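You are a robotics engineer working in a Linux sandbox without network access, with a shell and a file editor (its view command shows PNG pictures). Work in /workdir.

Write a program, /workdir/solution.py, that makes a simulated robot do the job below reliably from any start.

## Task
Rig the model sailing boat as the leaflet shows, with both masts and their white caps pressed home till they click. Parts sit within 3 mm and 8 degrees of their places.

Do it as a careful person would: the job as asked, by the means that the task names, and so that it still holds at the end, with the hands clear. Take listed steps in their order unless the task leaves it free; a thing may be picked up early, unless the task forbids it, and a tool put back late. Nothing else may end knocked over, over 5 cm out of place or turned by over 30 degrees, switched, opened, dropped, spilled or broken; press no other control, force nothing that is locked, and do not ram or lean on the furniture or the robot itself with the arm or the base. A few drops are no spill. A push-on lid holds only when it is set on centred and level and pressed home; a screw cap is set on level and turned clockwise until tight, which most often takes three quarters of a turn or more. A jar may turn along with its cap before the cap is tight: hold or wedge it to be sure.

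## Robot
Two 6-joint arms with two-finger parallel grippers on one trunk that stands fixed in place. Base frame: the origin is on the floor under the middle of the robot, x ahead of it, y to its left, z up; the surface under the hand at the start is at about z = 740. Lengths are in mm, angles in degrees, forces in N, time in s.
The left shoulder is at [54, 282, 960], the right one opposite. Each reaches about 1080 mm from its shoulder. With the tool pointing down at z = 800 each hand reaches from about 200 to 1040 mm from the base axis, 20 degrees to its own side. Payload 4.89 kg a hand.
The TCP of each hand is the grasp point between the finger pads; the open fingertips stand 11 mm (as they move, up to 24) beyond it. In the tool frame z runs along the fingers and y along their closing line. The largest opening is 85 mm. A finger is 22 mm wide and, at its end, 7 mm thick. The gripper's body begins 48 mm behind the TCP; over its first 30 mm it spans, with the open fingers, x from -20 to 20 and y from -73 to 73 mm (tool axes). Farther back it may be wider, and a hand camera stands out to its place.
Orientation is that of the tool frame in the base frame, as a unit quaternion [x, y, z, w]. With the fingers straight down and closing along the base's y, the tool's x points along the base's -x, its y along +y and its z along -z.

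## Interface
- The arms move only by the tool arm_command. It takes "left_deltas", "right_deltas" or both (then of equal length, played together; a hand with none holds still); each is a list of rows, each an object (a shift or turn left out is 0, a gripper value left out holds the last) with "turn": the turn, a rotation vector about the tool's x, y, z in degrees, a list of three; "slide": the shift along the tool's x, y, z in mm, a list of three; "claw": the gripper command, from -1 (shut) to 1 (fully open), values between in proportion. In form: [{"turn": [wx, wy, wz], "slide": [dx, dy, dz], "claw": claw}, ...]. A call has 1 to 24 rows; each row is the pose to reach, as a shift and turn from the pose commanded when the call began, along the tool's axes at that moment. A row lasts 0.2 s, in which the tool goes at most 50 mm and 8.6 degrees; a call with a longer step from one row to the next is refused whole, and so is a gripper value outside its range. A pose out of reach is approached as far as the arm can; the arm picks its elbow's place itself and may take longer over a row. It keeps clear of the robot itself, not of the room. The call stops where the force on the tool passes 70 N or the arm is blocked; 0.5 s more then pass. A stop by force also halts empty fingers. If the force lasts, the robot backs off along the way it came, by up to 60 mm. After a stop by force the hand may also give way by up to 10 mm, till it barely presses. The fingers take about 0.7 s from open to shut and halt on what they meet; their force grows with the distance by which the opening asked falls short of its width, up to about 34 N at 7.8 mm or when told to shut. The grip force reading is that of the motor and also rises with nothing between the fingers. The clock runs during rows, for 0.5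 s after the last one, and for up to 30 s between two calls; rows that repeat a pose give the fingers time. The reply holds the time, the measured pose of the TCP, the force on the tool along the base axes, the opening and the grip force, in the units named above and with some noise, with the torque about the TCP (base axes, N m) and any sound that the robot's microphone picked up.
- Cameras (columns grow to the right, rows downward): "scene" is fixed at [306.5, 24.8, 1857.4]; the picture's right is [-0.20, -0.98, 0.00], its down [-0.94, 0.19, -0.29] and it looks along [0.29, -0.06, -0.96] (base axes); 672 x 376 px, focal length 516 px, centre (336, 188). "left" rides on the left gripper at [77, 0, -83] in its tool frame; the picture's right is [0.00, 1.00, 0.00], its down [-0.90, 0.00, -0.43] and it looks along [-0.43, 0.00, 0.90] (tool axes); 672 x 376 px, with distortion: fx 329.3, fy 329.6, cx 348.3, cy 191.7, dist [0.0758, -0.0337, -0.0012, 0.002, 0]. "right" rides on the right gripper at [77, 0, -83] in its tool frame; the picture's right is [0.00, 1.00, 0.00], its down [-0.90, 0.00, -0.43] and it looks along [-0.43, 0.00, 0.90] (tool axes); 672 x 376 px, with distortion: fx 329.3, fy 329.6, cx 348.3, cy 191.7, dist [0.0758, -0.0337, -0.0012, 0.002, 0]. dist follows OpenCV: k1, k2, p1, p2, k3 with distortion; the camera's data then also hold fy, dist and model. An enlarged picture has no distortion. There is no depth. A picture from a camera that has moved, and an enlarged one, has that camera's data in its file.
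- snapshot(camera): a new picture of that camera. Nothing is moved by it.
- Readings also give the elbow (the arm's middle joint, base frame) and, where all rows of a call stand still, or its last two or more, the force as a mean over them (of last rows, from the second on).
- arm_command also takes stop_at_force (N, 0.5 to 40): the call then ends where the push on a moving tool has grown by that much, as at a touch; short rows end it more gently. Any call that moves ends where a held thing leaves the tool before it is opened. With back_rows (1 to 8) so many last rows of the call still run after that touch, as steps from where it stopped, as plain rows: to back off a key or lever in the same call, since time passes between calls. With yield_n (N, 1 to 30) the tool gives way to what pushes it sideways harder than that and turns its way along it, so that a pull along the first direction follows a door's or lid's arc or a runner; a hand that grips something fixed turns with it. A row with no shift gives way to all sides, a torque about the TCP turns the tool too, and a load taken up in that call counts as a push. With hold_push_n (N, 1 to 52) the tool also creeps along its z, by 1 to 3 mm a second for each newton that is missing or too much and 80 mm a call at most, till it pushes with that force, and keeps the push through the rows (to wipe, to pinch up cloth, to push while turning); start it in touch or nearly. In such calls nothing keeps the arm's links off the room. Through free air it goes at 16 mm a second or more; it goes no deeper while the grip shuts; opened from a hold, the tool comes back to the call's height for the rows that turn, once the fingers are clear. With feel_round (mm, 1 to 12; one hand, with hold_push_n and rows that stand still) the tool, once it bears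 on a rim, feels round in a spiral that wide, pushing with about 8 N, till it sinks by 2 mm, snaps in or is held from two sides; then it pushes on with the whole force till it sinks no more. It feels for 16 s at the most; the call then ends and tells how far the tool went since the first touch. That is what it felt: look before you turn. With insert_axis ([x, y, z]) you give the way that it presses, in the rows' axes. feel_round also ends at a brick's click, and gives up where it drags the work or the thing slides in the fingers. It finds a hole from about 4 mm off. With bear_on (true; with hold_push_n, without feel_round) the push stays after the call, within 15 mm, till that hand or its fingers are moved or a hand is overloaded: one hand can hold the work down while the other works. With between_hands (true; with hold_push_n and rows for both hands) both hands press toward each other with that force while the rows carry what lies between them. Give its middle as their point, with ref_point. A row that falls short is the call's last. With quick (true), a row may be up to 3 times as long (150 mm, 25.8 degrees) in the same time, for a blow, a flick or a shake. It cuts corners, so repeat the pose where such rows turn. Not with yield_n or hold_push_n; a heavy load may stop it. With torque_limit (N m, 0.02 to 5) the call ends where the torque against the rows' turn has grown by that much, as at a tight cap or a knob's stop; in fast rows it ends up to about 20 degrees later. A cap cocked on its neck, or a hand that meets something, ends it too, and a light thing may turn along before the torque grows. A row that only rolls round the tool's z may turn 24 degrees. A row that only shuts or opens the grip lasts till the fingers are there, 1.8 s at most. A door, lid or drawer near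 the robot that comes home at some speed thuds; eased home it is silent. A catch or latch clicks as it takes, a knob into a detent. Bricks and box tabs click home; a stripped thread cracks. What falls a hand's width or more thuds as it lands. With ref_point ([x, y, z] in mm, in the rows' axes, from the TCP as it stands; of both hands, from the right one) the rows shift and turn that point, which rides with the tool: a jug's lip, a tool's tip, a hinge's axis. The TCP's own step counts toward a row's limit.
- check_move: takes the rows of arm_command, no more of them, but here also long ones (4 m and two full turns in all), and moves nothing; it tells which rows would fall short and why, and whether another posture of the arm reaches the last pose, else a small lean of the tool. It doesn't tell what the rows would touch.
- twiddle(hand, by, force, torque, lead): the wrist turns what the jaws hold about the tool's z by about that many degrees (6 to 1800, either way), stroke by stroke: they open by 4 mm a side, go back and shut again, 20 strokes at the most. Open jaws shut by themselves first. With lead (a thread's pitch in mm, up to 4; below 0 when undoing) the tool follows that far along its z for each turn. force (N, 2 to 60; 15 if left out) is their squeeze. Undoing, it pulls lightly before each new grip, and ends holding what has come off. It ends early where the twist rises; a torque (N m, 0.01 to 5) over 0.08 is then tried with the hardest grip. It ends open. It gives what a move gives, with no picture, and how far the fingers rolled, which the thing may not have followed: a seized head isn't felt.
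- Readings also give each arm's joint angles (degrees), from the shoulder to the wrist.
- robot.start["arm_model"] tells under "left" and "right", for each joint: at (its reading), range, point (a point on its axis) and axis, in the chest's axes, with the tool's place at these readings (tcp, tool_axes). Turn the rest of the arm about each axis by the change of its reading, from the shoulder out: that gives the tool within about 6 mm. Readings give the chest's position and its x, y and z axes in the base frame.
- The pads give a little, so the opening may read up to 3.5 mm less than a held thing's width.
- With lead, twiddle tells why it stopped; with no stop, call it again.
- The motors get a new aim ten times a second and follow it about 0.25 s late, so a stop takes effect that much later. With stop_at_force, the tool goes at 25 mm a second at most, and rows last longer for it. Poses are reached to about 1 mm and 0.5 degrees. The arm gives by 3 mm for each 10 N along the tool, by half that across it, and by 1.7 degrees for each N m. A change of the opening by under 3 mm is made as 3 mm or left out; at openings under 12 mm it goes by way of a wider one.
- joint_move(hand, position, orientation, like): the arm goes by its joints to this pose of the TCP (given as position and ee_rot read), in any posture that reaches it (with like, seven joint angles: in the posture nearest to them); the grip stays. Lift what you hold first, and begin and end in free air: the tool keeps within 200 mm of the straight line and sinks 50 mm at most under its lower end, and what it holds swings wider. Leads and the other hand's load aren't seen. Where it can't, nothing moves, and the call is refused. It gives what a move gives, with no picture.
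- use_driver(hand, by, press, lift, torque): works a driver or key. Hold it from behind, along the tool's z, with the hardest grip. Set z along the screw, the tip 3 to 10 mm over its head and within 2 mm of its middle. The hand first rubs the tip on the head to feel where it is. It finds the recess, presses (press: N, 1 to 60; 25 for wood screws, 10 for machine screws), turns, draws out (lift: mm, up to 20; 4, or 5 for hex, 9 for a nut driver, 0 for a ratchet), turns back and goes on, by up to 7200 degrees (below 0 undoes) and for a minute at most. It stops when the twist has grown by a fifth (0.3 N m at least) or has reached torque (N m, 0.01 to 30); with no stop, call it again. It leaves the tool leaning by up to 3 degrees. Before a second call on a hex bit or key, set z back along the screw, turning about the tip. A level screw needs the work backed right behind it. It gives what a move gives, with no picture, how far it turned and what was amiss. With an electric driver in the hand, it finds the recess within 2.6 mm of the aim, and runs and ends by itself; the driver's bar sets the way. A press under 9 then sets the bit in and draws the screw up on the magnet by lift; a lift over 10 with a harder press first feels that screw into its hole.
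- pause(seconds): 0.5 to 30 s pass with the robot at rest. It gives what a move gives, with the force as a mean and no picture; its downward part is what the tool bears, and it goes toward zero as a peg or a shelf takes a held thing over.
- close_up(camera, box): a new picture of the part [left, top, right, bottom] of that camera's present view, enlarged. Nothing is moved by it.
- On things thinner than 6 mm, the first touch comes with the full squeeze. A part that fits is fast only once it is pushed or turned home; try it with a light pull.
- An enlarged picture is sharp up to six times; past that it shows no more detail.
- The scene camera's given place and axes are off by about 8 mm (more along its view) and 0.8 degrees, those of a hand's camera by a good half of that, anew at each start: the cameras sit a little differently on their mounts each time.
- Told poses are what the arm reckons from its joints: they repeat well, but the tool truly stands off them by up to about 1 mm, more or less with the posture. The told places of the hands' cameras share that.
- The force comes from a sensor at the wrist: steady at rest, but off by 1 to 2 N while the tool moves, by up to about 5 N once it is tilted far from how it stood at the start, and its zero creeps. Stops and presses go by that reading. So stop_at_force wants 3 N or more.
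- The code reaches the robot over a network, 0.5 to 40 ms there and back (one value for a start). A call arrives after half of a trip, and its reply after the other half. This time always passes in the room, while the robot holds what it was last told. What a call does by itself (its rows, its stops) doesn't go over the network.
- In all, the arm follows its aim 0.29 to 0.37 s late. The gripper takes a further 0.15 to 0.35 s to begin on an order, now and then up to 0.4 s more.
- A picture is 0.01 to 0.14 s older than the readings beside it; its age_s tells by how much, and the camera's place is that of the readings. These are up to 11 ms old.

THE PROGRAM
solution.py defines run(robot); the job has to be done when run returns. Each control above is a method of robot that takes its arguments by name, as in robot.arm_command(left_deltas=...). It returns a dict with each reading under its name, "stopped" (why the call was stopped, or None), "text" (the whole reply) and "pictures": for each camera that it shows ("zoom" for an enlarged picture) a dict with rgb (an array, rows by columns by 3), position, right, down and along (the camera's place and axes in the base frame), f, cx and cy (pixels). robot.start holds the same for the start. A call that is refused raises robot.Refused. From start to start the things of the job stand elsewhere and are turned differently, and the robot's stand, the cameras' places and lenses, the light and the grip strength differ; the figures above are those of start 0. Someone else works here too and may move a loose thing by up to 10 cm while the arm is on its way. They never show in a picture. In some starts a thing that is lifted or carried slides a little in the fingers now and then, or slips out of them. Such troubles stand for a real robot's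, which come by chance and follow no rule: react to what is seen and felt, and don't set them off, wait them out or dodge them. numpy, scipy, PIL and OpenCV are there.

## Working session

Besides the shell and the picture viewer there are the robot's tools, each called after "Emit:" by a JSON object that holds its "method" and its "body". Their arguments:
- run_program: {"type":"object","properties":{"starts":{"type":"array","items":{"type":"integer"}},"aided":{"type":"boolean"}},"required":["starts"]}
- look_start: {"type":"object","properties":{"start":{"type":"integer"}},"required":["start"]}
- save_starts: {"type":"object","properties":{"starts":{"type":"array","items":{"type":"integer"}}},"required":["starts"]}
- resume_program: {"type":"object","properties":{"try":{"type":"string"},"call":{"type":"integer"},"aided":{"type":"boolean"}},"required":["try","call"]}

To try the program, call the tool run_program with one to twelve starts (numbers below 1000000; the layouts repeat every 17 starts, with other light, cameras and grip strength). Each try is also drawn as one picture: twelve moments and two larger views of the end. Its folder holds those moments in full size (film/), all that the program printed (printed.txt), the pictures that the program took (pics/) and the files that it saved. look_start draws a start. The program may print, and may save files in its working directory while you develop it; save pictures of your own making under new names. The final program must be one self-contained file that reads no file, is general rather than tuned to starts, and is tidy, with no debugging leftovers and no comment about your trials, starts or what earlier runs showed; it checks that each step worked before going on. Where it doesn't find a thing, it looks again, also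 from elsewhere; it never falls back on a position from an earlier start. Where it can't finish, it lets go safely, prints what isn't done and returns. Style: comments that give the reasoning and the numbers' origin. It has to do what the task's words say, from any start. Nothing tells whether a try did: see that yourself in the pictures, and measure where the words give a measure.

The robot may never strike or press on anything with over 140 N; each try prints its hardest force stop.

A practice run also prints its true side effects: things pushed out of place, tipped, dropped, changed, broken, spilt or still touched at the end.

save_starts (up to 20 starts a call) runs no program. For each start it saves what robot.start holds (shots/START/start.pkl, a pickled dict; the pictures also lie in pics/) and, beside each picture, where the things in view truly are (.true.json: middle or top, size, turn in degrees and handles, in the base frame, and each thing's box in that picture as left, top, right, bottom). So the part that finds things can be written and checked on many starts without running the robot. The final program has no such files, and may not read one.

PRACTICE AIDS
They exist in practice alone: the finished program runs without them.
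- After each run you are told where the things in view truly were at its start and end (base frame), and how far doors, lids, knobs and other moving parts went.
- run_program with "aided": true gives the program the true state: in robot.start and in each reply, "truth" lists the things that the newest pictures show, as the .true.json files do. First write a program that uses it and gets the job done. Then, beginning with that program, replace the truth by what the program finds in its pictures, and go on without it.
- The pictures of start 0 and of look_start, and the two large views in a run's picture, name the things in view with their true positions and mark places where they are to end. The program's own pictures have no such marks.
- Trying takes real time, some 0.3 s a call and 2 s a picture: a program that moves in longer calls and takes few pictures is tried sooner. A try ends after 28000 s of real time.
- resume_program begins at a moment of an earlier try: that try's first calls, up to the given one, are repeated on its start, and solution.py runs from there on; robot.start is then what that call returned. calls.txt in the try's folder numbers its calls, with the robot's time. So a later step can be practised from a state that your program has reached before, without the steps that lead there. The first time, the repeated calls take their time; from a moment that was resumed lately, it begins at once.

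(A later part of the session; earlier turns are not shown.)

Emit:
{"method": "run_program", "body": {"starts": [68,69,70,71,72,73,74,75,76,77,78,79]}}

```text
start 68: the program ran to its end; ended at 1194 s after 616 calls; force stops 0; side effects: none; picture: runs/034_start68/film.png
truly, at the start (base frame, mm): model boat hull middle [575.0, -16.0, 790.0], turned -90.0 degrees; hiking pole middle [716.0, 400.0, 763.0], turned -90.0 degrees; hiking pole middle [716.0, 368.0, 763.0], turned -90.0 degrees; hiking pole middle [716.0, 336.0, 763.0], turned -90.0 degrees; hiking pole middle [716.0, 304.0, 763.0], turned -90.0 degrees; hiking pole middle [716.0, 272.0, 763.0], turned -90.0 degrees; hiking pole middle [716.0, 240.0, 763.0], turned -90.0 degrees; thwart middle [763.0, 146.0, 761.0], turned -85.0 degrees; thwart middle [765.0, 95.0, 761.0], turned -90.0 degrees; thwart middle [762.0, 47.0, 761.0], turned -91.0 degrees; water keg middle [693.0, -142.0, 751.0], turned 88.0 degrees; water keg middle [726.0, -213.0, 766.0], turned 154.0 degrees; name board middle [765.0, -165.0, 764.0], turned -90.0 degrees; steering oar middle [520.0, -384.0, 782.0], turned -90.0 degrees; mainsail middle [777.0, -371.0, 750.0], turned 179.0 degrees; foresail middle [606.0, -395.0, 837.0], turned -90.0 degrees
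truly, at the end (base frame, mm): model boat hull middle [575.0, -16.0, 790.0], turned -90.0 degrees; hiking pole middle [609.0, 115.0, 830.0], turned -90.0 degrees; hiking pole middle [606.0, 83.0, 830.0], turned -90.0 degrees; hiking pole middle [605.0, 51.0, 830.0], turned -90.0 degrees; hiking pole middle [604.0, 19.0, 830.0], turned -90.0 degrees; hiking pole middle [604.0, -13.0, 830.0], turned -90.0 degrees; hiking pole middle [606.0, -45.0, 830.0], turned -90.0 degrees; thwart middle [580.0, -165.0, 828.0], turned -91.0 degrees; thwart middle [580.0, -79.0, 828.0], turned -90.0 degrees; thwart middle [579.0, 191.0, 828.0], turned -90.0 degrees; water keg middle [580.0, -123.0, 821.0], turned -17.0 degrees; water keg middle [580.0, 150.0, 821.0], turned 146.0 degrees; name board middle [513.0, -15.0, 776.0], turned -90.0 degrees; steering oar middle [580.0, 242.0, 832.0], turned -90.0 degrees; mainsail middle [545.0, -20.0, 905.0], turned -90.0 degrees; foresail middle [558.0, -127.0, 890.0], turned -91.0 degrees
advance: no way was found to grip the name board
advance: the right arm was stopped on its way
The boat is rigged.

start 69: the program ran to its end; ended at 1440 s after 722 calls; force stops 0; side effects: none; picture: runs/034_start69/film.png
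truly, at the start (base frame, mm): model boat hull middle [908.0, -16.0, 790.0], turned 94.0 degrees; hiking pole middle [751.0, -453.0, 763.0], turned 88.0 degrees; hiking pole middle [733.0, -418.0, 763.0], turned 90.0 degrees; hiking pole middle [733.0, -386.0, 763.0], turned 90.0 degrees; hiking pole middle [733.0, -354.0, 763.0], turned 90.0 degrees; hiking pole middle [733.0, -322.0, 763.0], turned 90.0 degrees; hiking pole middle [733.0, -290.0, 763.0], turned 90.0 degrees; thwart middle [687.0, -200.0, 761.0], turned 89.0 degrees; thwart middle [685.0, -145.0, 761.0], turned 90.0 degrees; thwart middle [685.0, -89.0, 761.0], turned 90.0 degrees; water keg middle [780.0, -146.0, 758.0], turned 173.0 degrees; water keg middle [763.0, 247.0, 758.0], turned -26.0 degrees; name board middle [685.0, 115.0, 764.0], turned 90.0 degrees; steering oar middle [930.0, 334.0, 782.0], turned 90.0 degrees; mainsail middle [595.0, 287.0, 746.0], turned -38.0 degrees; foresail middle [732.0, 414.0, 776.0], turned -171.0 degrees
truly, at the end (base frame, mm): model boat hull middle [813.0, 45.0, 790.0], turned 95.0 degrees; hiking pole middle [791.0, -89.0, 830.0], turned 95.0 degrees; hiking pole middle [791.0, -56.0, 830.0], turned 95.0 degrees; hiking pole middle [790.0, -25.0, 830.0], turned 95.0 degrees; hiking pole middle [788.0, 7.0, 830.0], turned 95.0 degrees; hiking pole middle [785.0, 39.0, 830.0], turned 95.0 degrees; hiking pole middle [780.0, 71.0, 830.0], turned 95.0 degrees; thwart middle [795.0, 193.0, 828.0], turned 95.0 degrees; thwart middle [802.0, 108.0, 828.0], turned 95.0 degrees; thwart middle [826.0, -162.0, 828.0], turned 95.0 degrees; water keg middle [797.0, 151.0, 821.0], turned 128.0 degrees; water keg middle [823.0, -121.0, 821.0], turned -121.0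 degrees; name board middle [874.0, 48.0, 776.0], turned 95.0 degrees; steering oar middle [831.0, -213.0, 832.0], turned 95.0 degrees; mainsail middle [842.0, 52.0, 905.0], turned 95.0 degrees; foresail middle [820.0, 157.0, 890.0], turned 95.0 degrees
advance: the name board is not where it was
The boat is rigged.

start 70: the program ran to its end; ended at 1174 s after 620 calls; force stops 0; side effects: none; picture: runs/034_start70/film.png
truly, at the start (base frame, mm): model boat hull middle [627.0, 68.0, 790.0], turned -88.0 degrees; hiking pole middle [791.0, 506.0, 763.0], turned -87.0 degrees; hiking pole middle [766.0, 468.0, 763.0], turned -90.0 degrees; hiking pole middle [766.0, 436.0, 763.0], turned -90.0 degrees; hiking pole middle [766.0, 404.0, 763.0], turned -90.0 degrees; hiking pole middle [766.0, 372.0, 763.0], turned -90.0 degrees; hiking pole middle [766.0, 340.0, 763.0], turned -90.0 degrees; thwart middle [808.0, 242.0, 761.0], turned -90.0 degrees; thwart middle [815.0, 195.0, 761.0], turned -90.0 degrees; thwart middle [815.0, 139.0, 761.0], turned -90.0 degrees; water keg middle [777.0, -26.0, 766.0], turned 104.0 degrees; water keg middle [761.0, -74.0, 758.0], turned 173.0 degrees; name board middle [815.0, -65.0, 764.0], turned -90.0 degrees; steering oar middle [570.0, -284.0, 782.0], turned -90.0 degrees; mainsail middle [867.0, -256.0, 750.0], turned 173.0 degrees; foresail middle [656.0, -295.0, 837.0], turned -90.0 degrees
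truly, at the end (base frame, mm): model boat hull middle [627.0, 68.0, 790.0], turned -88.0 degrees; hiking pole middle [657.0, 199.0, 830.0], turned -89.0 degrees; hiking pole middle [655.0, 167.0, 830.0], turned -89.0 degrees; hiking pole middle [654.0, 136.0, 830.0], turned -88.0 degrees; hiking pole middle [655.0, 104.0, 830.0], turned -88.0 degrees; hiking pole middle [655.0, 71.0, 830.0], turned -88.0 degrees; hiking pole middle [658.0, 39.0, 830.0], turned -88.0 degrees; thwart middle [635.0, -81.0, 828.0], turned -89.0 degrees; thwart middle [633.0, 3.0, 828.0], turned -88.0 degrees; thwart middle [626.0, 274.0, 828.0], turned -88.0 degrees; water keg middle [635.0, -39.0, 821.0], turned 61.0 degrees; water keg middle [627.0, 234.0, 821.0], turned 63.0 degrees; name board middle [565.0, 67.0, 776.0], turned -88.0 degrees; steering oar middle [625.0, 326.0, 832.0], turned -88.0 degrees; mainsail middle [597.0, 63.0, 905.0], turned -89.0 degrees; foresail middle [612.0, -44.0, 890.0], turned -89.0 degrees
advance: the right arm was stopped on its way
The boat is rigged.

start 71: the program ran to its end; ended at 1542 s after 758 calls; force stops 0; side effects: none; picture: runs/034_start71/film.png
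truly, at the start (base frame, mm): model boat hull middle [916.0, -91.0, 790.0], turned -79.0 degrees; hiking pole middle [685.0, -508.0, 763.0], turned 93.0 degrees; hiking pole middle [684.0, -468.0, 763.0], turned 90.0 degrees; hiking pole middle [684.0, -436.0, 763.0], turned 90.0 degrees; hiking pole middle [684.0, -404.0, 763.0], turned 90.0 degrees; hiking pole middle [684.0, -372.0, 763.0], turned 90.0 degrees; hiking pole middle [684.0, -340.0, 763.0], turned 90.0 degrees; thwart middle [637.0, -239.0, 761.0], turned 88.0 degrees; thwart middle [635.0, -195.0, 761.0], turned 90.0 degrees; thwart middle [633.0, -133.0, 761.0], turned 89.0 degrees; water keg middle [769.0, 146.0, 758.0], turned 6.0 degrees; water keg middle [733.0, -294.0, 758.0], turned -23.0 degrees; name board middle [635.0, 65.0, 764.0], turned 90.0 degrees; steering oar middle [880.0, 284.0, 782.0], turned 90.0 degrees; mainsail middle [667.0, 273.0, 851.0], turned 90.0 degrees; foresail middle [794.0, 295.0, 837.0], turned 90.0 degrees
truly, at the end (base frame, mm): model boat hull middle [872.0, -135.0, 790.0], turned -76.0 degrees; hiking pole middle [872.0, 0.0, 830.0], turned -76.0 degrees; hiking pole middle [878.0, -31.0, 830.0], turned -75.0 degrees; hiking pole middle [884.0, -63.0, 830.0], turned -75.0 degrees; hiking pole middle [892.0, -95.0, 830.0], turned -75.0 degrees; hiking pole middle [900.0, -126.0, 830.0], turned -76.0 degrees; hiking pole middle [909.0, -155.0, 830.0], turned -75.0 degrees; thwart middle [915.0, -278.0, 828.0], turned -77.0 degrees; thwart middle [894.0, -196.0, 828.0], turned 104.0 degrees; thwart middle [825.0, 66.0, 828.0], turned -76.0 degrees; water keg middle [904.0, -237.0, 821.0], turned -39.0 degrees; water keg middle [836.0, 26.0, 821.0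], turned 101.0 degrees; name board middle [812.0, -150.0, 776.0], turned -76.0 degrees; steering oar middle [812.0, 115.0, 832.0], turned -76.0 degrees; mainsail middle [844.0, -147.0, 905.0], turned -76.0 degrees; foresail middle [884.0, -247.0, 890.0], turned -77.0 degrees
advance: the hull is not where it was
The boat is rigged.

start 72: the program ran to its end; ended at 1148 s after 599 calls; force stops 0; side effects: none; picture: runs/034_start72/film.png
truly, at the start (base frame, mm): model boat hull middle [527.0, 206.0, 790.0], turned -79.0 degrees; hiking pole middle [788.0, 507.0, 763.0], turned -87.0 degrees; hiking pole middle [766.0, 468.0, 763.0], turned -90.0 degrees; hiking pole middle [766.0, 436.0, 763.0], turned -90.0 degrees; hiking pole middle [766.0, 404.0, 763.0], turned -90.0 degrees; hiking pole middle [766.0, 372.0, 763.0], turned -90.0 degrees; hiking pole middle [766.0, 340.0, 763.0], turned -90.0 degrees; thwart middle [815.0, 251.0, 761.0], turned -90.0 degrees; thwart middle [815.0, 195.0, 761.0], turned -90.0 degrees; thwart middle [817.0, 152.0, 761.0], turned -91.0 degrees; water keg middle [897.0, 352.0, 758.0], turned 106.0 degrees; water keg middle [818.0, 89.0, 766.0], turned 180.0 degrees; name board middle [815.0, -65.0, 764.0], turned -90.0 degrees; steering oar middle [570.0, -284.0, 782.0], turned -90.0 degrees; mainsail middle [888.0, -252.0, 746.0], turned -62.0 degrees; foresail middle [481.0, -140.0, 746.0], turned 0.0 degrees
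truly, at the end (base frame, mm): model boat hull middle [527.0, 206.0, 790.0], turned -79.0 degrees; hiking pole middle [534.0, 341.0, 830.0], turned -78.0 degrees; hiking pole middle [537.0, 310.0, 830.0], turned -78.0 degrees; hiking pole middle [542.0, 278.0, 830.0], turned -78.0 degrees; hiking pole middle [548.0, 247.0, 830.0], turned -79.0 degrees; hiking pole middle [554.0, 215.0, 830.0], turned -78.0 degrees; hiking pole middle [563.0, 184.0, 830.0], turned -78.0 degrees; thwart middle [562.0, 61.0, 828.0], turned -79.0 degrees; thwart middle [544.0, 144.0, 828.0], turned -79.0 degrees; thwart middle [490.0, 410.0, 828.0], turned -79.0 degrees; water keg middle [498.0, 369.0, 821.0], turned -138.0 degrees; water keg middle [553.0, 102.0, 821.0], turned 84.0 degrees; name board middle [466.0, 195.0, 776.0], turned -79.0 degrees; steering oar middle [480.0, 460.0, 832.0], turned -79.0 degrees; mainsail middle [498.0, 196.0, 905.0], turned -79.0 degrees; foresail middle [532.0, 94.0, 890.0], turned -79.0 degrees
advance: the fingers missed the aft keg
The boat is rigged.

start 73: the program ran to its end; ended at 1014 s after 537 calls; force stops 0; side effects: none; picture: runs/034_start73/film.png
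truly, at the start (base frame, mm): model boat hull middle [610.0, 68.0, 790.0], turned -86.0 degrees; hiking pole middle [771.0, 504.0, 763.0], turned -89.0 degrees; hiking pole middle [766.0, 468.0, 763.0], turned -90.0 degrees; hiking pole middle [766.0, 436.0, 763.0], turned -90.0 degrees; hiking pole middle [766.0, 404.0, 763.0], turned -90.0 degrees; hiking pole middle [766.0, 372.0, 763.0], turned -90.0 degrees; hiking pole middle [766.0, 340.0, 763.0], turned -90.0 degrees; thwart middle [813.0, 248.0, 761.0], turned -85.0 degrees; thwart middle [814.0, 187.0, 761.0], turned -90.0 degrees; thwart middle [813.0, 116.0, 759.0], turned -90.0 degrees; water keg middle [960.0, -175.0, 758.0], turned -39.0 degrees; water keg middle [868.0, 41.0, 758.0], turned -104.0 degrees; name board middle [815.0, -65.0, 764.0], turned -90.0 degrees; steering oar middle [570.0, -284.0, 782.0], turned -90.0 degrees; mainsail middle [783.0, -273.0, 851.0], turned -90.0 degrees; foresail middle [656.0, -295.0, 837.0], turned -90.0 degrees
truly, at the end (base frame, mm): model boat hull middle [610.0, 68.0, 790.0], turned -86.0 degrees; hiking pole middle [635.0, 201.0, 830.0], turned -87.0 degrees; hiking pole middle [635.0, 169.0, 830.0], turned -86.0 degrees; hiking pole middle [635.0, 137.0, 830.0], turned -87.0 degrees; hiking pole middle [637.0, 105.0, 830.0], turned -86.0 degrees; hiking pole middle [638.0, 73.0, 830.0], turned -86.0 degrees; hiking pole middle [642.0, 41.0, 830.0], turned -86.0 degrees; thwart middle [625.0, -81.0, 828.0], turned -87.0 degrees; thwart middle [619.0, 5.0, 828.0], turned -86.0 degrees; thwart middle [602.0, 275.0, 828.0], turned -86.0 degrees; water keg middle [605.0, 234.0, 821.0], turned -81.0 degrees; name board middle [549.0, 65.0, 776.0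], turned -86.0 degrees; steering oar middle [599.0, 326.0, 832.0], turned -86.0 degrees; mainsail middle [580.0, 61.0, 905.0], turned -86.0 degrees; foresail middle [600.0, -44.0, 890.0], turned -87.0 degrees; masthead cap middle [619.0, 5.0, 1006.0], turned 178.0 degrees
The boat is rigged.

start 74: the program ran to its end; ended at 1071 s after 568 calls; force stops 0; side effects: none; picture: runs/034_start74/film.png
truly, at the start (base frame, mm): model boat hull middle [531.0, 17.0, 790.0], turned -90.0 degrees; hiking pole middle [716.0, 400.0, 763.0], turned -90.0 degrees; hiking pole middle [716.0, 368.0, 763.0], turned -90.0 degrees; hiking pole middle [716.0, 336.0, 763.0], turned -90.0 degrees; hiking pole middle [716.0, 304.0, 763.0], turned -90.0 degrees; hiking pole middle [716.0, 272.0, 763.0], turned -90.0 degrees; hiking pole middle [702.0, 235.0, 763.0], turned -87.0 degrees; thwart middle [765.0, 151.0, 761.0], turned -90.0 degrees; thwart middle [765.0, 95.0, 761.0], turned -90.0 degrees; thwart middle [766.0, 38.0, 761.0], turned -91.0 degrees; water keg middle [667.0, -8.0, 758.0], turned -11.0 degrees; water keg middle [669.0, -73.0, 758.0], turned 162.0 degrees; name board middle [765.0, -165.0, 764.0], turned -90.0 degrees; steering oar middle [520.0, -384.0, 782.0], turned -90.0 degrees; mainsail middle [733.0, -373.0, 851.0], turned -90.0 degrees; foresail middle [606.0, -395.0, 837.0], turned -90.0 degrees
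truly, at the end (base frame, mm): model boat hull middle [531.0, 17.0, 790.0], turned -90.0 degrees; hiking pole middle [566.0, 147.0, 830.0], turned -91.0 degrees; hiking pole middle [563.0, 115.0, 830.0], turned -91.0 degrees; hiking pole middle [561.0, 83.0, 830.0], turned -91.0 degrees; hiking pole middle [560.0, 51.0, 830.0], turned -91.0 degrees; hiking pole middle [560.0, 19.0, 830.0], turned -91.0 degrees; hiking pole middle [561.0, -13.0, 830.0], turned -90.0 degrees; thwart middle [536.0, -133.0, 828.0], turned -91.0 degrees; thwart middle [537.0, -47.0, 828.0], turned -91.0 degrees; thwart middle [537.0, 223.0, 828.0], turned -90.0 degrees; water keg middle [537.0, 182.0, 821.0], turned 82.0 degrees; water keg middle [536.0, -90.0, 821.0], turned -52.0 degrees; name board middle [470.0, 18.0, 776.0], turned -90.0 degrees; steering oar middle [538.0, 275.0, 832.0], turned -90.0 degrees; mainsail middle [502.0, 13.0, 905.0], turned -91.0 degrees; foresail middle [514.0, -94.0, 890.0], turned -91.0 degrees
advance: the fingers missed the aft keg
The boat is rigged.

start 75: the program ran to its end; ended at 1394 s after 702 calls; force stops 0; side effects: none; picture: runs/034_start75/film.png
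truly, at the start (base frame, mm): model boat hull middle [657.0, -71.0, 790.0], turned -93.0 degrees; hiking pole middle [836.0, 353.0, 763.0], turned -88.0 degrees; hiking pole middle [816.0, 318.0, 763.0], turned -90.0 degrees; hiking pole middle [816.0, 286.0, 763.0], turned -90.0 degrees; hiking pole middle [816.0, 254.0, 763.0], turned -90.0 degrees; hiking pole middle [816.0, 222.0, 763.0], turned -90.0 degrees; hiking pole middle [816.0, 190.0, 763.0], turned -90.0 degrees; thwart middle [865.0, 101.0, 761.0], turned -90.0 degrees; thwart middle [865.0, 45.0, 761.0], turned -90.0 degrees; thwart middle [865.0, -11.0, 761.0], turned -90.0 degrees; water keg middle [780.0, -26.0, 758.0], turned -51.0 degrees; water keg middle [879.0, -350.0, 758.0], turned -87.0 degrees; name board middle [865.0, -215.0, 764.0], turned -90.0 degrees; steering oar middle [620.0, -434.0, 782.0], turned -90.0 degrees; mainsail middle [871.0, -524.0, 776.0], turned 49.0 degrees; foresail middle [679.0, -437.0, 761.0], turned 10.0 degrees
truly, at the end (base frame, mm): model boat hull middle [657.0, -71.0, 790.0], turned -93.0 degrees; hiking pole middle [698.0, 58.0, 830.0], turned -93.0 degrees; hiking pole middle [693.0, 26.0, 830.0], turned -93.0 degrees; hiking pole middle [690.0, -5.0, 830.0], turned -93.0 degrees; hiking pole middle [688.0, -38.0, 830.0], turned -93.0 degrees; hiking pole middle [687.0, -70.0, 830.0], turned -93.0 degrees; hiking pole middle [686.0, -102.0, 830.0], turned -93.0 degrees; thwart middle [654.0, -221.0, 828.0], turned -93.0 degrees; thwart middle [659.0, -136.0, 828.0], turned -93.0 degrees; thwart middle [673.0, 135.0, 828.0], turned -93.0 degrees; water keg middle [657.0, -179.0, 821.0], turned -141.0 degrees; water keg middle [672.0, 94.0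, 821.0], turned 113.0 degrees; name board middle [596.0, -67.0, 776.0], turned -93.0 degrees; steering oar middle [675.0, 186.0, 832.0], turned -93.0 degrees; mainsail middle [630.0, -73.0, 905.0], turned -95.0 degrees; foresail middle [634.0, -181.0, 890.0], turned -93.0 degrees
take_stock: the tray and the holders were not found
advance: the mainsail's cap is not where it was
The boat is rigged.

start 76: the program ran to its end; ended at 1053 s after 565 calls; force stops 0; side effects: none; picture: runs/034_start76/film.png
truly, at the start (base frame, mm): model boat hull middle [575.0, 84.0, 790.0], turned -90.0 degrees; hiking pole middle [716.0, 500.0, 763.0], turned -90.0 degrees; hiking pole middle [716.0, 468.0, 763.0], turned -90.0 degrees; hiking pole middle [716.0, 436.0, 763.0], turned -90.0 degrees; hiking pole middle [716.0, 404.0, 763.0], turned -90.0 degrees; hiking pole middle [716.0, 372.0, 763.0], turned -90.0 degrees; hiking pole middle [716.0, 340.0, 763.0], turned -90.0 degrees; thwart middle [765.0, 251.0, 761.0], turned -90.0 degrees; thwart middle [765.0, 195.0, 761.0], turned -90.0 degrees; thwart middle [765.0, 139.0, 761.0], turned -90.0 degrees; water keg middle [685.0, -52.0, 751.0], turned 91.0 degrees; water keg middle [678.0, -240.0, 758.0], turned 1.0 degrees; name board middle [765.0, -65.0, 764.0], turned -90.0 degrees; steering oar middle [520.0, -284.0, 782.0], turned -90.0 degrees; mainsail middle [852.0, -246.0, 749.0], turned 155.0 degrees; foresail middle [634.0, -462.0, 746.0], turned 134.0 degrees
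truly, at the end (base frame, mm): model boat hull middle [575.0, 84.0, 790.0], turned -90.0 degrees; hiking pole middle [609.0, 215.0, 830.0], turned -89.0 degrees; hiking pole middle [606.0, 182.0, 830.0], turned -90.0 degrees; hiking pole middle [604.0, 151.0, 830.0], turned -90.0 degrees; hiking pole middle [604.0, 118.0, 830.0], turned -91.0 degrees; hiking pole middle [604.0, 87.0, 830.0], turned -90.0 degrees; hiking pole middle [605.0, 54.0, 830.0], turned -90.0 degrees; thwart middle [580.0, -66.0, 828.0], turned -90.0 degrees; thwart middle [580.0, 19.0, 828.0], turned -90.0 degrees; thwart middle [581.0, 290.0, 828.0], turned -90.0 degrees; water keg middle [580.0, -23.0, 821.0], turned -145.0 degrees; water keg middle [581.0, 250.0, 821.0], turned 42.0 degrees; name board middle [514.0, 84.0, 776.0], turned -90.0 degrees; steering oar middle [581.0, 342.0, 832.0], turned -90.0 degrees; mainsail middle [546.0, 79.0, 905.0], turned -91.0 degrees; foresail middle [557.0, -28.0, 890.0], turned -90.0 degrees
The boat is rigged.

start 77: the program ran to its end; ended at 1030 s after 558 calls; force stops 0; side effects: none; picture: runs/034_start77/film.png
truly, at the start (base frame, mm): model boat hull middle [584.0, 36.0, 790.0], turned -85.0 degrees; hiking pole middle [770.0, 459.0, 763.0], turned -89.0 degrees; hiking pole middle [766.0, 418.0, 763.0], turned -90.0 degrees; hiking pole middle [766.0, 386.0, 763.0], turned -90.0 degrees; hiking pole middle [766.0, 354.0, 763.0], turned -90.0 degrees; hiking pole middle [766.0, 322.0, 763.0], turned -90.0 degrees; hiking pole middle [766.0, 290.0, 763.0], turned -90.0 degrees; thwart middle [815.0, 201.0, 761.0], turned -90.0 degrees; thwart middle [815.0, 152.0, 761.0], turned -87.0 degrees;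 thwart middle [814.0, 85.0, 761.0], turned -87.0 degrees; water keg middle [738.0, -189.0, 758.0], turned 42.0 degrees; water keg middle [721.0, -39.0, 758.0], turned -155.0 degrees; name board middle [815.0, -115.0, 764.0], turned -90.0 degrees; steering oar middle [570.0, -334.0, 782.0], turned -90.0 degrees; mainsail middle [796.0, -321.0, 751.0], turned -140.0 degrees; foresail middle [656.0, -345.0, 837.0], turned -90.0 degrees
truly, at the end (base frame, mm): model boat hull middle [584.0, 36.0, 790.0], turned -85.0 degrees; hiking pole middle [607.0, 168.0, 830.0], turned -86.0 degrees; hiking pole middle [607.0, 138.0, 830.0], turned -85.0 degrees; hiking pole middle [608.0, 105.0, 830.0], turned -85.0 degrees; hiking pole middle [610.0, 73.0, 830.0], turned -86.0 degrees; hiking pole middle [612.0, 41.0, 830.0], turned -85.0 degrees; hiking pole middle [617.0, 10.0, 830.0], turned -85.0 degrees; thwart middle [601.0, -112.0, 828.0], turned -86.0 degrees; thwart middle [594.0, -28.0, 828.0], turned -85.0 degrees; thwart middle [572.0, 242.0, 828.0], turned -85.0 degrees; water keg middle [575.0, 202.0, 821.0], turned -55.0 degrees; water keg middle [598.0, -71.0, 821.0], turned 121.0 degrees; name board middle [522.0, 32.0, 776.0], turned -85.0 degrees; steering oar middle [568.0, 294.0, 832.0], turned -85.0 degrees; mainsail middle [554.0, 29.0, 905.0], turned -85.0 degrees; perch ring middle [478.0, -673.0, 750.0], turned -90.0 degrees
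The boat is rigged.

start 78: the program ran to its end; ended at 1161 s after 600 calls; force stops 0; side effects: none; picture: runs/034_start78/film.png
truly, at the start (base frame, mm): model boat hull middle [675.0, 66.0, 790.0], turned 90.0 degrees; hiking pole middle [533.0, -350.0, 763.0], turned 90.0 degrees; hiking pole middle [533.0, -318.0, 763.0], turned 90.0 degrees; hiking pole middle [533.0, -286.0, 763.0], turned 90.0 degrees; hiking pole middle [533.0, -254.0, 763.0], turned 90.0 degrees; hiking pole middle [533.0, -222.0, 763.0], turned 90.0 degrees; hiking pole middle [533.0, -190.0, 763.0], turned 90.0 degrees; thwart middle [480.0, -91.0, 761.0], turned 94.0 degrees; thwart middle [485.0, -45.0, 761.0], turned 90.0 degrees; thwart middle [484.0, 51.0, 751.0], turned 93.0 degrees; water keg middle [543.0, 200.0, 758.0], turned -30.0 degrees; name board middle [485.0, 215.0, 764.0], turned 90.0 degrees; steering oar middle [730.0, 434.0, 782.0], turned 90.0 degrees; mainsail middle [496.0, 446.0, 773.0], turned 70.0 degrees; foresail middle [644.0, 445.0, 837.0], turned 90.0 degrees; masthead cap middle [851.0, 240.0, 749.0], turned 62.0 degrees
truly, at the end (base frame, mm): model boat hull middle [675.0, 66.0, 790.0], turned 90.0 degrees; hiking pole middle [641.0, -65.0, 830.0], turned 90.0 degrees; hiking pole middle [644.0, -33.0, 830.0], turned 90.0 degrees; hiking pole middle [646.0, -2.0, 830.0], turned 90.0 degrees; hiking pole middle [647.0, 31.0, 830.0], turned 90.0 degrees; hiking pole middle [647.0, 63.0, 830.0], turned 90.0 degrees; hiking pole middle [645.0, 95.0, 830.0], turned 90.0 degrees; thwart middle [670.0, 214.0, 828.0], turned 90.0 degrees; thwart middle [671.0, 130.0, 828.0], turned 90.0 degrees; thwart middle [670.0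, -141.0, 828.0], turned 90.0 degrees; water keg middle [670.0, -100.0, 821.0], turned -12.0 degrees; name board middle [714.0, 86.0, 767.0], turned -90.0 degrees; steering oar middle [670.0, -192.0, 832.0], turned 90.0 degrees; mainsail middle [706.0, 71.0, 905.0], turned 91.0 degrees; foresail middle [693.0, 177.0, 890.0], turned 91.0 degrees; masthead cap middle [670.0, 130.0, 1006.0], turned 97.0 degrees
advance: the aft keg is not where it was
The boat is rigged.

start 79: the program ran to its end; ended at 1318 s after 667 calls; force stops 0; side effects: none; picture: runs/034_start79/film.png
truly, at the start (base frame, mm): model boat hull middle [856.0, -25.0, 790.0], turned 91.0 degrees; hiking pole middle [683.0, -400.0, 763.0], turned 90.0 degrees; hiking pole middle [683.0, -368.0, 763.0], turned 90.0 degrees; hiking pole middle [683.0, -336.0, 763.0], turned 90.0 degrees; hiking pole middle [683.0, -304.0, 763.0], turned 90.0 degrees; hiking pole middle [683.0, -272.0, 763.0], turned 90.0 degrees; hiking pole middle [680.0, -237.0, 763.0], turned 90.0 degrees; thwart middle [629.0, -139.0, 761.0], turned 88.0 degrees; thwart middle [635.0, -95.0, 761.0], turned 90.0 degrees; thwart middle [635.0, -39.0, 761.0], turned 90.0 degrees; water keg middle [728.0, -99.0, 758.0], turned -55.0 degrees; water keg middle [563.0, -289.0, 758.0], turned 158.0 degrees; name board middle [635.0, 165.0, 764.0], turned 90.0 degrees; steering oar middle [880.0, 384.0, 782.0], turned 90.0 degrees; mainsail middle [667.0, 373.0, 851.0], turned 90.0 degrees; foresail middle [1052.0, 379.0, 746.0], turned -140.0 degrees
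truly, at the end (base frame, mm): model boat hull middle [783.0, 30.0, 790.0], turned 94.0 degrees; hiking pole middle [759.0, -102.0, 830.0], turned 94.0 degrees; hiking pole middle [760.0, -71.0, 830.0], turned 95.0 degrees; hiking pole middle [759.0, -39.0, 830.0], turned 95.0 degrees; hiking pole middle [757.0, -7.0, 830.0], turned 95.0 degrees; hiking pole middle [754.0, 26.0, 830.0], turned 94.0 degrees; hiking pole middle [751.0, 57.0, 830.0], turned 94.0 degrees; thwart middle [768.0, 179.0, 828.0], turned 94.0 degrees; thwart middle [774.0, 94.0, 828.0], turned 94.0 degrees; thwart middle [792.0, -176.0, 828.0], turned 94.0 degrees; water keg middle [790.0, -136.0, 821.0], turned -70.0 degrees; water keg middle [769.0, 137.0, 821.0], turned -153.0 degrees; name board middle [844.0, 34.0, 776.0], turned 94.0 degrees; steering oar middle [796.0, -227.0, 832.0], turned 94.0 degrees; mainsail middle [813.0, 37.0, 905.0], turned 94.0 degrees; foresail middle [792.0, 142.0, 890.0], turned 94.0 degrees
The boat is rigged.
```

```bash
cd /workdir/runs; sed -n '/== stock/,/plan aft keg/p' 034_start78/log.txt | grep -v "short" | sed 's/  */ /g' | cut -c1-165 | head -40; grep -n "audit\|name board" 034_start78/log.txt | tail -8 | cut -c1-165; echo ---68; sed -n '/== stock/,/plan aft keg/p' 034_start68/log.txt | grep -v "short\|ink" | sed 's/  */ /g' | cut -c1-150 | head -24; echo ---77; grep "inspect foresail" 034_start77/log.txt
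```

```text
== stock bias [ 0.22 0.81 -0.12] gains [1.09 1.05 1. ] [1.11 1.09 1. ] call 80 t=183
 plan name board cost 8 1s left pt [49. 0. 14.] w6 c0 tilt 0 left pt [49. 0. 14.] w6 c0 tilt 6
 cand name board v43-43 [0.8 0.91] [484.6 215.1 764. ] yaw -90.2 tilt 0.0 0.3s
 picked name board #85 o6.1
 line v44 #89 0.87 miss [-1.3 2.8 22.8] [-1.3 2.5 30.3] hand [ 0.2 0.6 1.3 -0.3 -3.9 0.3]
 line v45 #93 0.81/0.67 miss [ 0.4 -1.9 31.3] [-0.1 -2.5 20. ] hand [-0.1 0.8 -0.7 0.2 1.7 0.5]
 line v47 #96 0.75/0.81 miss [ 5.2 -4.5 10.5] [ 5.5 -4.5 8.7] hand [ 3.9 0.5 1.9 10.6 2.9 0.1]
 #97 [745.9, 115.4, 818.5] F[1.1, 0.3, 0.2] o6.1 F by as much as was asked; the commanded pose now lies on th
 line v49 #99 0.72/0.60 miss [ 0.8 -0.4 6.1] [ 0.3 -0.4 4.2] hand [ 3.4 0.8 1.7 10.2 3.6 0.1]
 line v51 #102 0.69/0.62 miss [-0.6 -8.3 19.7] [-1.5 -8.4 15.4] hand [10.3 0.9 1.3 7.7 6. 0.7]
 line v53 #105 0.64/0.63 miss [ 1.3 -1. 7.3] [ 1.1 -1. 10.1] hand [11.8 0.4 1.7 8.7 4.6 0.3]
 #106 [744.5, 123.0, 818.9] F[0.6, 0.4, 1.3] o6.1 F by as much as was asked; the commanded pose now lies on th
 line v55 #108 0.65/0.63 miss [ 0.6 -0.4 6.4] [ 0.4 -0.4 5. ] hand [12.1 0.5 0.4 10. 5.2 0.3]
 line v57 #111 0.73/0.60 miss [-1.2 -8.3 17.1] [-1.4 -8.3 16.5] hand [19.3 1.1 -1. 6.9 5.3 0.5]
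 line v59 #114 0.48/0.82 miss [6.5 4.2 4.8] [6. 4.1 9.8] hand [17.2 0.9 -0. 17.7 3.3 -0.5]
 #115 [747.9, 128.8, 816.4] F[0.9, -0.1, -0.3] o6.1 F by as much as was asked; the commanded pose now lies on th
 #116 feel [743.6, 128.6, 806.0] F[0.8, 0.5, 0.8] o6.1 it sank and bears again, or is held from two sides; the comm
 line v61 #118 0.45/0.65 miss [1.2 4. 0.7] [ 0.8 3.6 -9. ] hand [11.2 -1.3 2.5 29.3 8.2 -0.2]
 inspect name board v63+ 0.59/0.72 [ 0.4 0.1 -1.1 -1.5 0.7 0. ] True 
== name board done=True call 124 t=252
 plan aft keg cost 0 0s right pt [-0. -0. -7.] w22 c0 tilt 0 right pt [-0. -0. -7.] w22 c0 tilt 0
14:  cand name board v0-19  [0.81] [483.6 215.8 764. ] yaw 89.9 tilt 0.0 0.8s
29:  cand name board v32-33  [0.73 0.65] [484.5 214.8 764. ] yaw 89.7 tilt 0.0 1.3s
30:  cand name board v32-33 any [0.73 0.73 0.73] [484.5 214.8 764. ] yaw -90.3 tilt 0.0 2.5s
44: plan name board cost 8 1s left pt [49.  0. 14.] w6 c0 tilt 0  left pt [49.  0. 14.] w6 c0 tilt 6
45:  cand name board v43-43  [0.8  0.91] [484.6 215.1 764. ] yaw -90.2 tilt 0.0 0.3s
46: picked name board #85 o6.1
61:  inspect name board v63+  0.59/0.72 [ 0.4  0.1 -1.1 -1.5  0.7  0. ] True 
62:== name board done=True call 124 t=252
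---68
== stock bias [ 0.27 -0.52 0.07] gains [1.07 1.08 1. ] [1.02 1.02 1. ] call 87 t=192
!! #87 advance: no way was found to grip the name board
 hull [580.2 -14.1 740.1] yaw -90.0 tilt 0.0
== recovered call 95 t=213
 cand name board v48-49 [0.76 0.54 0.64] [ 764.9 -164.2 763.9] yaw 90.2 tilt 180.0 1.4s
 plan name board cost 8 1s right pt [49. 0. 14.] w6 c0 tilt 0 right pt [49. 0. 14.] w6 c0 tilt 6
 cand name board v52-52 [0.89 0.85 0.84] [ 765.2 -164.6 764. ] yaw -89.9 tilt 0.0 0.3s
 picked name board #111 o6.1
 line v53 #114 0.87 miss [-0.7 -1.2 32.8] [-0.9 -1.2 32.6] hand [ 0.3 -0.5 0.3 0.4 0.1 -0.1]
 line v54 #118 0.65/0.87 miss [-0.5 0.4 21.2] [-0.6 0.4 20.2] hand [-0.2 -0.4 -0.7 1.7 0.6 -0.1]
 line v56 #121 0.69/0.86 miss [ 0.3 -0. 10.5] [ 0.1 -0. 10.8] hand [-0.3 -0.5 -0.8 1.9 0.4 -0.1]
 line v58 #124 0.78/0.78 miss [-0.3 0.2 -1.6] [-0.1 0.2 -1.8] hand [-0.2 -0.4 -0.3 2.2 0.6 -0.2]
 inspect name board v60+ 0.68/0.74 [ 0.2 0.9 -0.9 0.5 0.1 0.2] True 
== name board done=True call 128 t=276
 plan aft keg cost 0 0s right pt [0. 0. 7.] w22 c0 tilt 0 right pt [0. 0. 7.] w22 c0 tilt 0
---77
  inspect foresail v200+  0.75/0.79 [-0.6 -0.1 -0.2  0.2  0.1 -0.2] True clicked
  inspect foresail's cap v226+  0.82/0.85 [-0.1 -0.1  0.3 -0.2  0.1  0.4] True clicked
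```

```bash
cd /workdir; wc -l src/*.py; cat src/h_handling.py
```

```text
   121 src/a_geometry.py
   456 src/b_models.py
   369 src/c_vision.py
   159 src/d_arm.py
   286 src/e_scene.py
   307 src/f_looking.py
   288 src/g_planning.py
   252 src/h_handling.py
   286 src/i_job.py
  2524 total


# ---------------------------------------------------------------------------- picking and placing

SNAP = 56.0                             # push fits take up to 45 N; the robot stops by itself at 70
GIVE = np.array([0.15, 0.15, 0.3])      # mm per N along the tool's axes, from the task
PLAY = 2.6                              # a part this near its landing is down


class Handler(Lookout):
    """The moves that take one part to its seat."""

    def measure_held(self, part, views):
        """Find how a part sits in the fingers: it can slide and swing in the plane of the pads, and roll if round."""
        arm, solids = part.carrier, self.solids(part)
        rods = part.model.solids[part.model.solids.rounds & (abs(2 * part.model.solids.halves[:, 0] - part.grip.width) < 1)]
        y = arm.tool[:3, 1]
        z = unit(np.cross((part.pose @ rods.frames[0])[:3, 2], y)) if len(rods.frames) else arm.tool[:3, 2]
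        about = pose(apply(part.pose, [part.grip.point])[0], np.column_stack([np.cross(y, z), y, z]))
        trust = (1.5, 0.7, 1.5, 2 if len(rods.frames) else 0.6, 3, 0.6) if views[0].arm is arm else (2.5, 2, 2.5, 2, 4, 2)
        fit = polish(part.model, part.pose, views, solids, trust, about, arm.tool @ part.gripped)
        if fit.support < 0.75 and fit.seen > 10:
            slides = RANDOM.normal(size=(6000, 6)) * (7, 0, 7, 3, 14, 1) * RANDOM.random((6000, 1))
            if fit.support < SURE - 0.15:       # a long part may have swung right down by its own weight
                slides[::2, 4] = RANDOM.uniform(-100, 100, 3000)
            seeds = about @ pose(slides[:, :3], turn(slides[:, 3:])) @ inverse(about) @ part.pose
            for T in search(part.model, seeds, masks_for(views), 2.5, 12):
                slid = refine(part.model, T, views, solids, trust, about)
                if slid.support > max(fit.support + 0.07, SURE) and slid.seen > fit.seen / 2 and self.plausible(part, slid.pose, solids):
                    fit = slid
        if fit.support > SURE - 0.15:
            part.put(fit.pose, arm)
        if fit.support > SURE and (len(views) > 1 or norm(fit.pose[:3, 3] - (arm.tool @ part.gripped)[:3, 3]) > 4):
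            part.gripped = part.offset
        return fit.support > SURE - 0.15 or fit.seen < 30

    def check_grip(self, part):
        if part.carrier.opening < part.grip.width - 4.5:
            raise Trouble(f"the {part.name} slipped out of the fingers")

    def recheck(self, part, view):
        """A last picture before the fingers close in: someone may have moved the part."""
        fit = polish(part.model, part.pose, [view], self.solids(part), (1.2, 1.2, 1, 1, 1, 3))
        best = max([fit] + self.candidates(part, [view], [part.pose]), key=lambda fit: fit.support)
        if fit.support < best.support - 0.07:
            fit = best
        # One picture tells depth poorly, so the fit is slid along the line of sight to the known height.
        middle = apply(fit.pose, [part.model.middle])[0]
        ray = middle - view.eye
        T = part.twin(shifted(fit.pose, ray * (part.middle[2] - middle[2]) / min(ray[2], -0.5 * norm(ray))))
        if fit.support < SURE - 0.05 or norm(apply(T, part.model.marks) - apply(part.pose, part.model.marks)).max() > 6:
            raise Trouble(f"the {part.name} is not where it was")
        part.put(T, part.carrier)

    def grasp(self, part, hold, slack=SLACK):
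        """Close the fingers on a part that lies somewhere or is in the other hand."""
        arm, grip = hold.arm, hold.grip
        part.failures[tuple(grip.point)] += 1           # until the grip has proved itself
        part.misses += 1
        self.give_way(arm)
        self.travel(arm, backed(part.pose @ grip.tool, BACK), grip.width + 2 * slack)
        view = self.shoot(arm, apply(part.pose, part.model.marks))
        if not part.held:
            self.recheck(part, view)
        elif not self.measure_held(part, [view]):
            raise Trouble(f"the {part.name} is not in the hand as it was")
        tool = part.pose @ grip.tool
        arm.move(backed(tool, 30), step=15)
        # In the air the two arms can disagree by as much as a shallow bite, so an empty grip is tried again deeper.
        for deeper in (1.5, 4.5, 7.5) if part.held else (0,):
            arm.glide(backed(tool, -deeper), step=2.5, stop_at_force=6)
            if norm(arm.tool[:3, 3] - backed(tool, -deeper)[:3, 3]) > 2.2:
                raise Trouble(f"the fingers met something on their way to the {part.name}")
            arm.set_fingers(0)
            if grip.width - 4 < arm.opening < grip.width + 2.5:
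                break
            arm.set_fingers(max(grip.width, arm.opening) + 2 * slack)
        else:
            raise Trouble(f"the fingers missed the {part.name}")
        part.failures[tuple(grip.point)] -= 1
        aside = apply(inverse(arm.tool) @ part.pose, [grip.point])[0, 1]        # shutting has centred it
        part.put(shifted(part.pose, arm.tool[:3, :3] @ (0, -aside, 0.7 * deeper)), arm)
        part.grip, part.gripped, part.setbacks, part.misses = grip, part.offset, 0, 0
        part.done = part.clicked = False

    def lift(self, part, crawl=False):
        """Raise a part that has just been gripped; with crawl, draw it out along the fingers instead."""
        arm = part.carrier
        low = raised(arm.tool, CRAWL)
        way = (low, backed(low, BACK)) if crawl else (raised(arm.tool, part.entry + RISE),)
        for _ in range(1 if crawl else 2):      # a peg that binds in its socket is free once the hand has given way
            stopped = arm.glide(*way, step=4, stop_at_force=15)["stopped"]
            self.check_grip(part)
            if not stopped:
                return
        raise Trouble(f"the {part.name} is caught on something")

    def let_go(self, part, onto=None):
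        arm = part.carrier
        arm.set_fingers(part.grip.width + 2 * LOOSE)
        part.put(part.pose, onto)
        part.doubtful = True
        arm.move(backed(arm.tool, BACK), step=12)

    def hand_over(self, part, stage, hold):
        giver, width = part.carrier, part.grip.width
        self.give_way(giver)
        self.travel(giver, stage @ inverse(part.offset))
        self.check_grip(part)
        self.measure_held(part, [self.shoot(giver, apply(part.pose, part.model.marks))])
        self.grasp(part, hold)
        giver.set_fingers(width + 2 * SLACK)
        giver.move(backed(giver.tool, BACK), step=12)
        hold.arm.read(self.robot.pause(seconds=0.5))
        self.give_way(hold.arm)

    def put_down(self, part, stage):
        """Lower a held part onto the table until it touches."""
        arm = part.carrier
        self.travel(arm, raised(stage, 30) @ inverse(part.offset))
        self.check_grip(part)
        self.measure_held(part, [self.shoot(arm, apply(part.pose, part.model.marks))])
        tool = stage @ inverse(part.offset)
        arm.glide(raised(tool, 8), step=4, stop_at_force=6)
        arm.glide(raised(tool, -3), step=1, stop_at_force=4)
        self.let_go(part)
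        part.moves += 1

    def line_up(self, part, landing, watchers):
        """Measure the held part and its seat in the same pictures, so that the cameras' own errors cancel."""
        self.check_grip(part)
        seat = part.seat() @ landing
        near = part.model.marks[norm(part.model.marks[:, None] - part.mating).min(1) < 70]
        views = [self.shoot(arm, np.vstack([apply(part.pose, near), apply(seat, part.mating)]), 24) for arm in watchers]
        # Only the thing that is to carry the part has to be in plain sight.
        if not self.agree(views, part.bases(), seat[:3, 3])[-1]:
            raise Trouble(f"the {part.base.name} is not where it was")
        if not self.measure_held(part, views):
            raise Trouble(f"the {part.name} is not in the hand as it was")

    def post_watcher(self, part, landing):
        """The hand's own camera can't tell depth, so the free arm watches from the side, if it can get there."""
        arm, tool = part.carrier, part.seat() @ landing @ inverse(part.offset)
        joint = apply(raised(part.pose, np.array([0, -4, -9])), part.mating).reshape(-1, 3)
        lower = RANDOM.permutation(part.model.skin[norm(part.model.skin[:, None] - part.mating).min(1) < 20])[:30]
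        points = np.vstack([joint] * 4 + [apply(part.pose, lower)])
        swept = np.vstack([arm.skin(T, arm.opening + 2 * LOOSE) for T in (tool, backed(tool, BACK))])
        with contextlib.suppress(Trouble):
            return [arm, self.take_post(points, [part], [unit((arm.tool @ CAMERA)[:3, 3] - joint.mean(0))], 24, 50, swept)]
        return [arm]

    def insert(self, part, landing):
        """Lower a held part into its seat, lining it up anew where it stops short; returns the arms that watch."""
        arm = part.carrier

        def tool_at(height):
            return raised(part.seat() @ landing, height) @ inverse(part.offset)

        def heights():
            return (apply(part.pose, part.mating) - apply(part.seat() @ landing, part.mating))[:, 2]

        self.travel(arm, tool_at(part.entry + RISE))
        self.line_up(part, landing, [arm])
        arm.glide(tool_at(part.entry + 12), step=3, stop_at_force=6)
        watchers, rim = self.post_watcher(part, landing), part.entry
        play = PLAY + 2 * (part.crown is not None)      # what can be pushed home may stand that much higher
        for attempt in range(4):
            # The joints stick by half a millimetre when they reverse, so each correction goes with a step down.
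            self.line_up(part, landing, watchers)
            arm.glide(tool_at(rim + 4), step=2, stop_at_force=6)
            self.line_up(part, landing, watchers)
            arm.glide(tool_at(rim + 1), tool_at(-3), stop_at_force=5)
            # Once a part has entered, feeling round further than its play drags the light hull along.
            if attempt and heights().max() > play and not arm.clicked:
                radius = 3 if heights().min() > part.entry - 2 else 1.5
                arm.send([arm.tool] * 2, hold_push_n=9, feel_round=radius, insert_axis=(-arm.tool[2, :3]).tolist())
            self.line_up(part, landing, watchers)
            if part.perched():      # the cameras tell a board's place along its slot least well
                arm.glide(shifted(arm.tool, 2.5 * part.downhill()), stop_at_force=5)
                arm.glide(raised(arm.tool, -2 - heights().min()), stop_at_force=5)
                return watchers
            if heights().max() < play or arm.clicked:
                return watchers
            rim = min(heights().max(), part.entry)
            arm.glide(raised(arm.tool, 3), tool_at(rim + 9), step=2, stop_at_force=8)
        raise Trouble(f"the {part.name} does not go into its place")

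    def bear_down(self, arm, most, travel):
        """Push straight down with growing force, up to a click or the given travel, and ease off again."""
        def push_with(force):
            # The arm is a spring: aim it so that it pushes as asked, and sideways forces die away.
            R, lacking = arm.tool[:3, :3], force * Z - (arm.force - arm.unloaded)
            return arm.send([shifted(arm.tool, -R @ (GIVE * (lacking @ R)))] * 2)

        lowest = arm.tool[2, 3] - travel
        for force in np.append(steps(8, most, 8), most):
            if arm.clicked or push_with(force)["stopped"] or arm.tool[2, 3] < lowest:
                break
        for _ in range(5):
            if norm(arm.force - arm.unloaded) > 4:
                push_with(1)

    def place(self, part, landing):
        arm = part.carrier
        self.give_way(arm)
        arm.clicked = False
        watchers = self.insert(part, landing)
        if part.clicks:
            self.bear_down(arm, SNAP, 3)    # past that the grip is sliding, as it does from about 22 N
            part.clicked = arm.clicked
        self.let_go(part, part.base)
        return watchers

    def poise_tips(self, part, point, rise, stroke=0 * Z):
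        """Bring shut fingertips to rise above a point; returns the arm, and its pose with them at the point."""
        slant, bearing, yaw = patch(range(0, 41, 5), range(0, 360, 30), range(0, 360, 30)).T
        leans = (turn(bearing[:, None] * Z) @ Y) * slant[:, None]
        tools, points = pose(point, tool_axes(leans, yaw)) @ pose(-fingertip(0) * Z), self.skin(part)

        def extra(a, i):
            return max(room(self, self.arms[a], shifted(tools[i], by), 0, points, rise) for by in steps(0 * Z, stroke, 15))

        for _, (a, i) in ranked(np.array([strain(arm, tools, rise, 8) for arm in self.arms]), extra, 1500):
            arm = self.arms[a]
            self.give_way(arm)
            self.travel(arm, raised(tools[i], rise), 0)
            arm.set_fingers(0)
            return arm, tools[i]
        raise Trouble(f"the fingertips cannot get at the {part.name}")

    def push_home(self, part):
        """Press on the crown of a part that has started into its seat."""
        crown, home = apply(part.pose, [part.crown])[0], apply(part.seat(), [part.crown])[0]
        arm, tool = self.poise_tips(part, np.append(crown[:2], home[2]), crown[2] - home[2] + RISE)
        arm.clicked = False
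        if arm.glide(raised(tool, -3), stop_at_force=4)["stopped"]:
            if part.slotted:            # the board may be wedged aslant in its slot, so its top is drawn upright
                arm.glide(shifted(arm.tool, (home - crown) * (1, 1, 0) - Z), stop_at_force=5)
            self.bear_down(arm, SNAP if part.clicks else 8, crown[2] - home[2] + 3)
        part.clicked |= part.clicks and arm.clicked
        arm.move(raised(arm.tool, 12), backed(raised(arm.tool, 12), BACK - 12), step=12)
        return [arm]

    def shove(self, part):
        """Push a perched board along its slot by its high end, till that drops in and is out of the fingers' way."""
        way, high = part.downhill(), max(apply(part.pose, part.mating * (1, 1, -1)), key=lambda corner: corner[2])
        stroke = way * (12 + max(way @ (part.seat()[:3, 3] - part.middle), 2))
        arm, tool = self.poise_tips(part, high - 17 * way - 6 * Z, RISE, stroke)       # a finger is 22 mm wide
        if not arm.glide(tool, step=2, stop_at_force=4)["stopped"]:
            arm.glide(shifted(tool, stroke), stop_at_force=4)
        arm.move(raised(arm.tool, 12), backed(raised(arm.tool, 12), BACK - 12), step=12)
        return [arm]
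```

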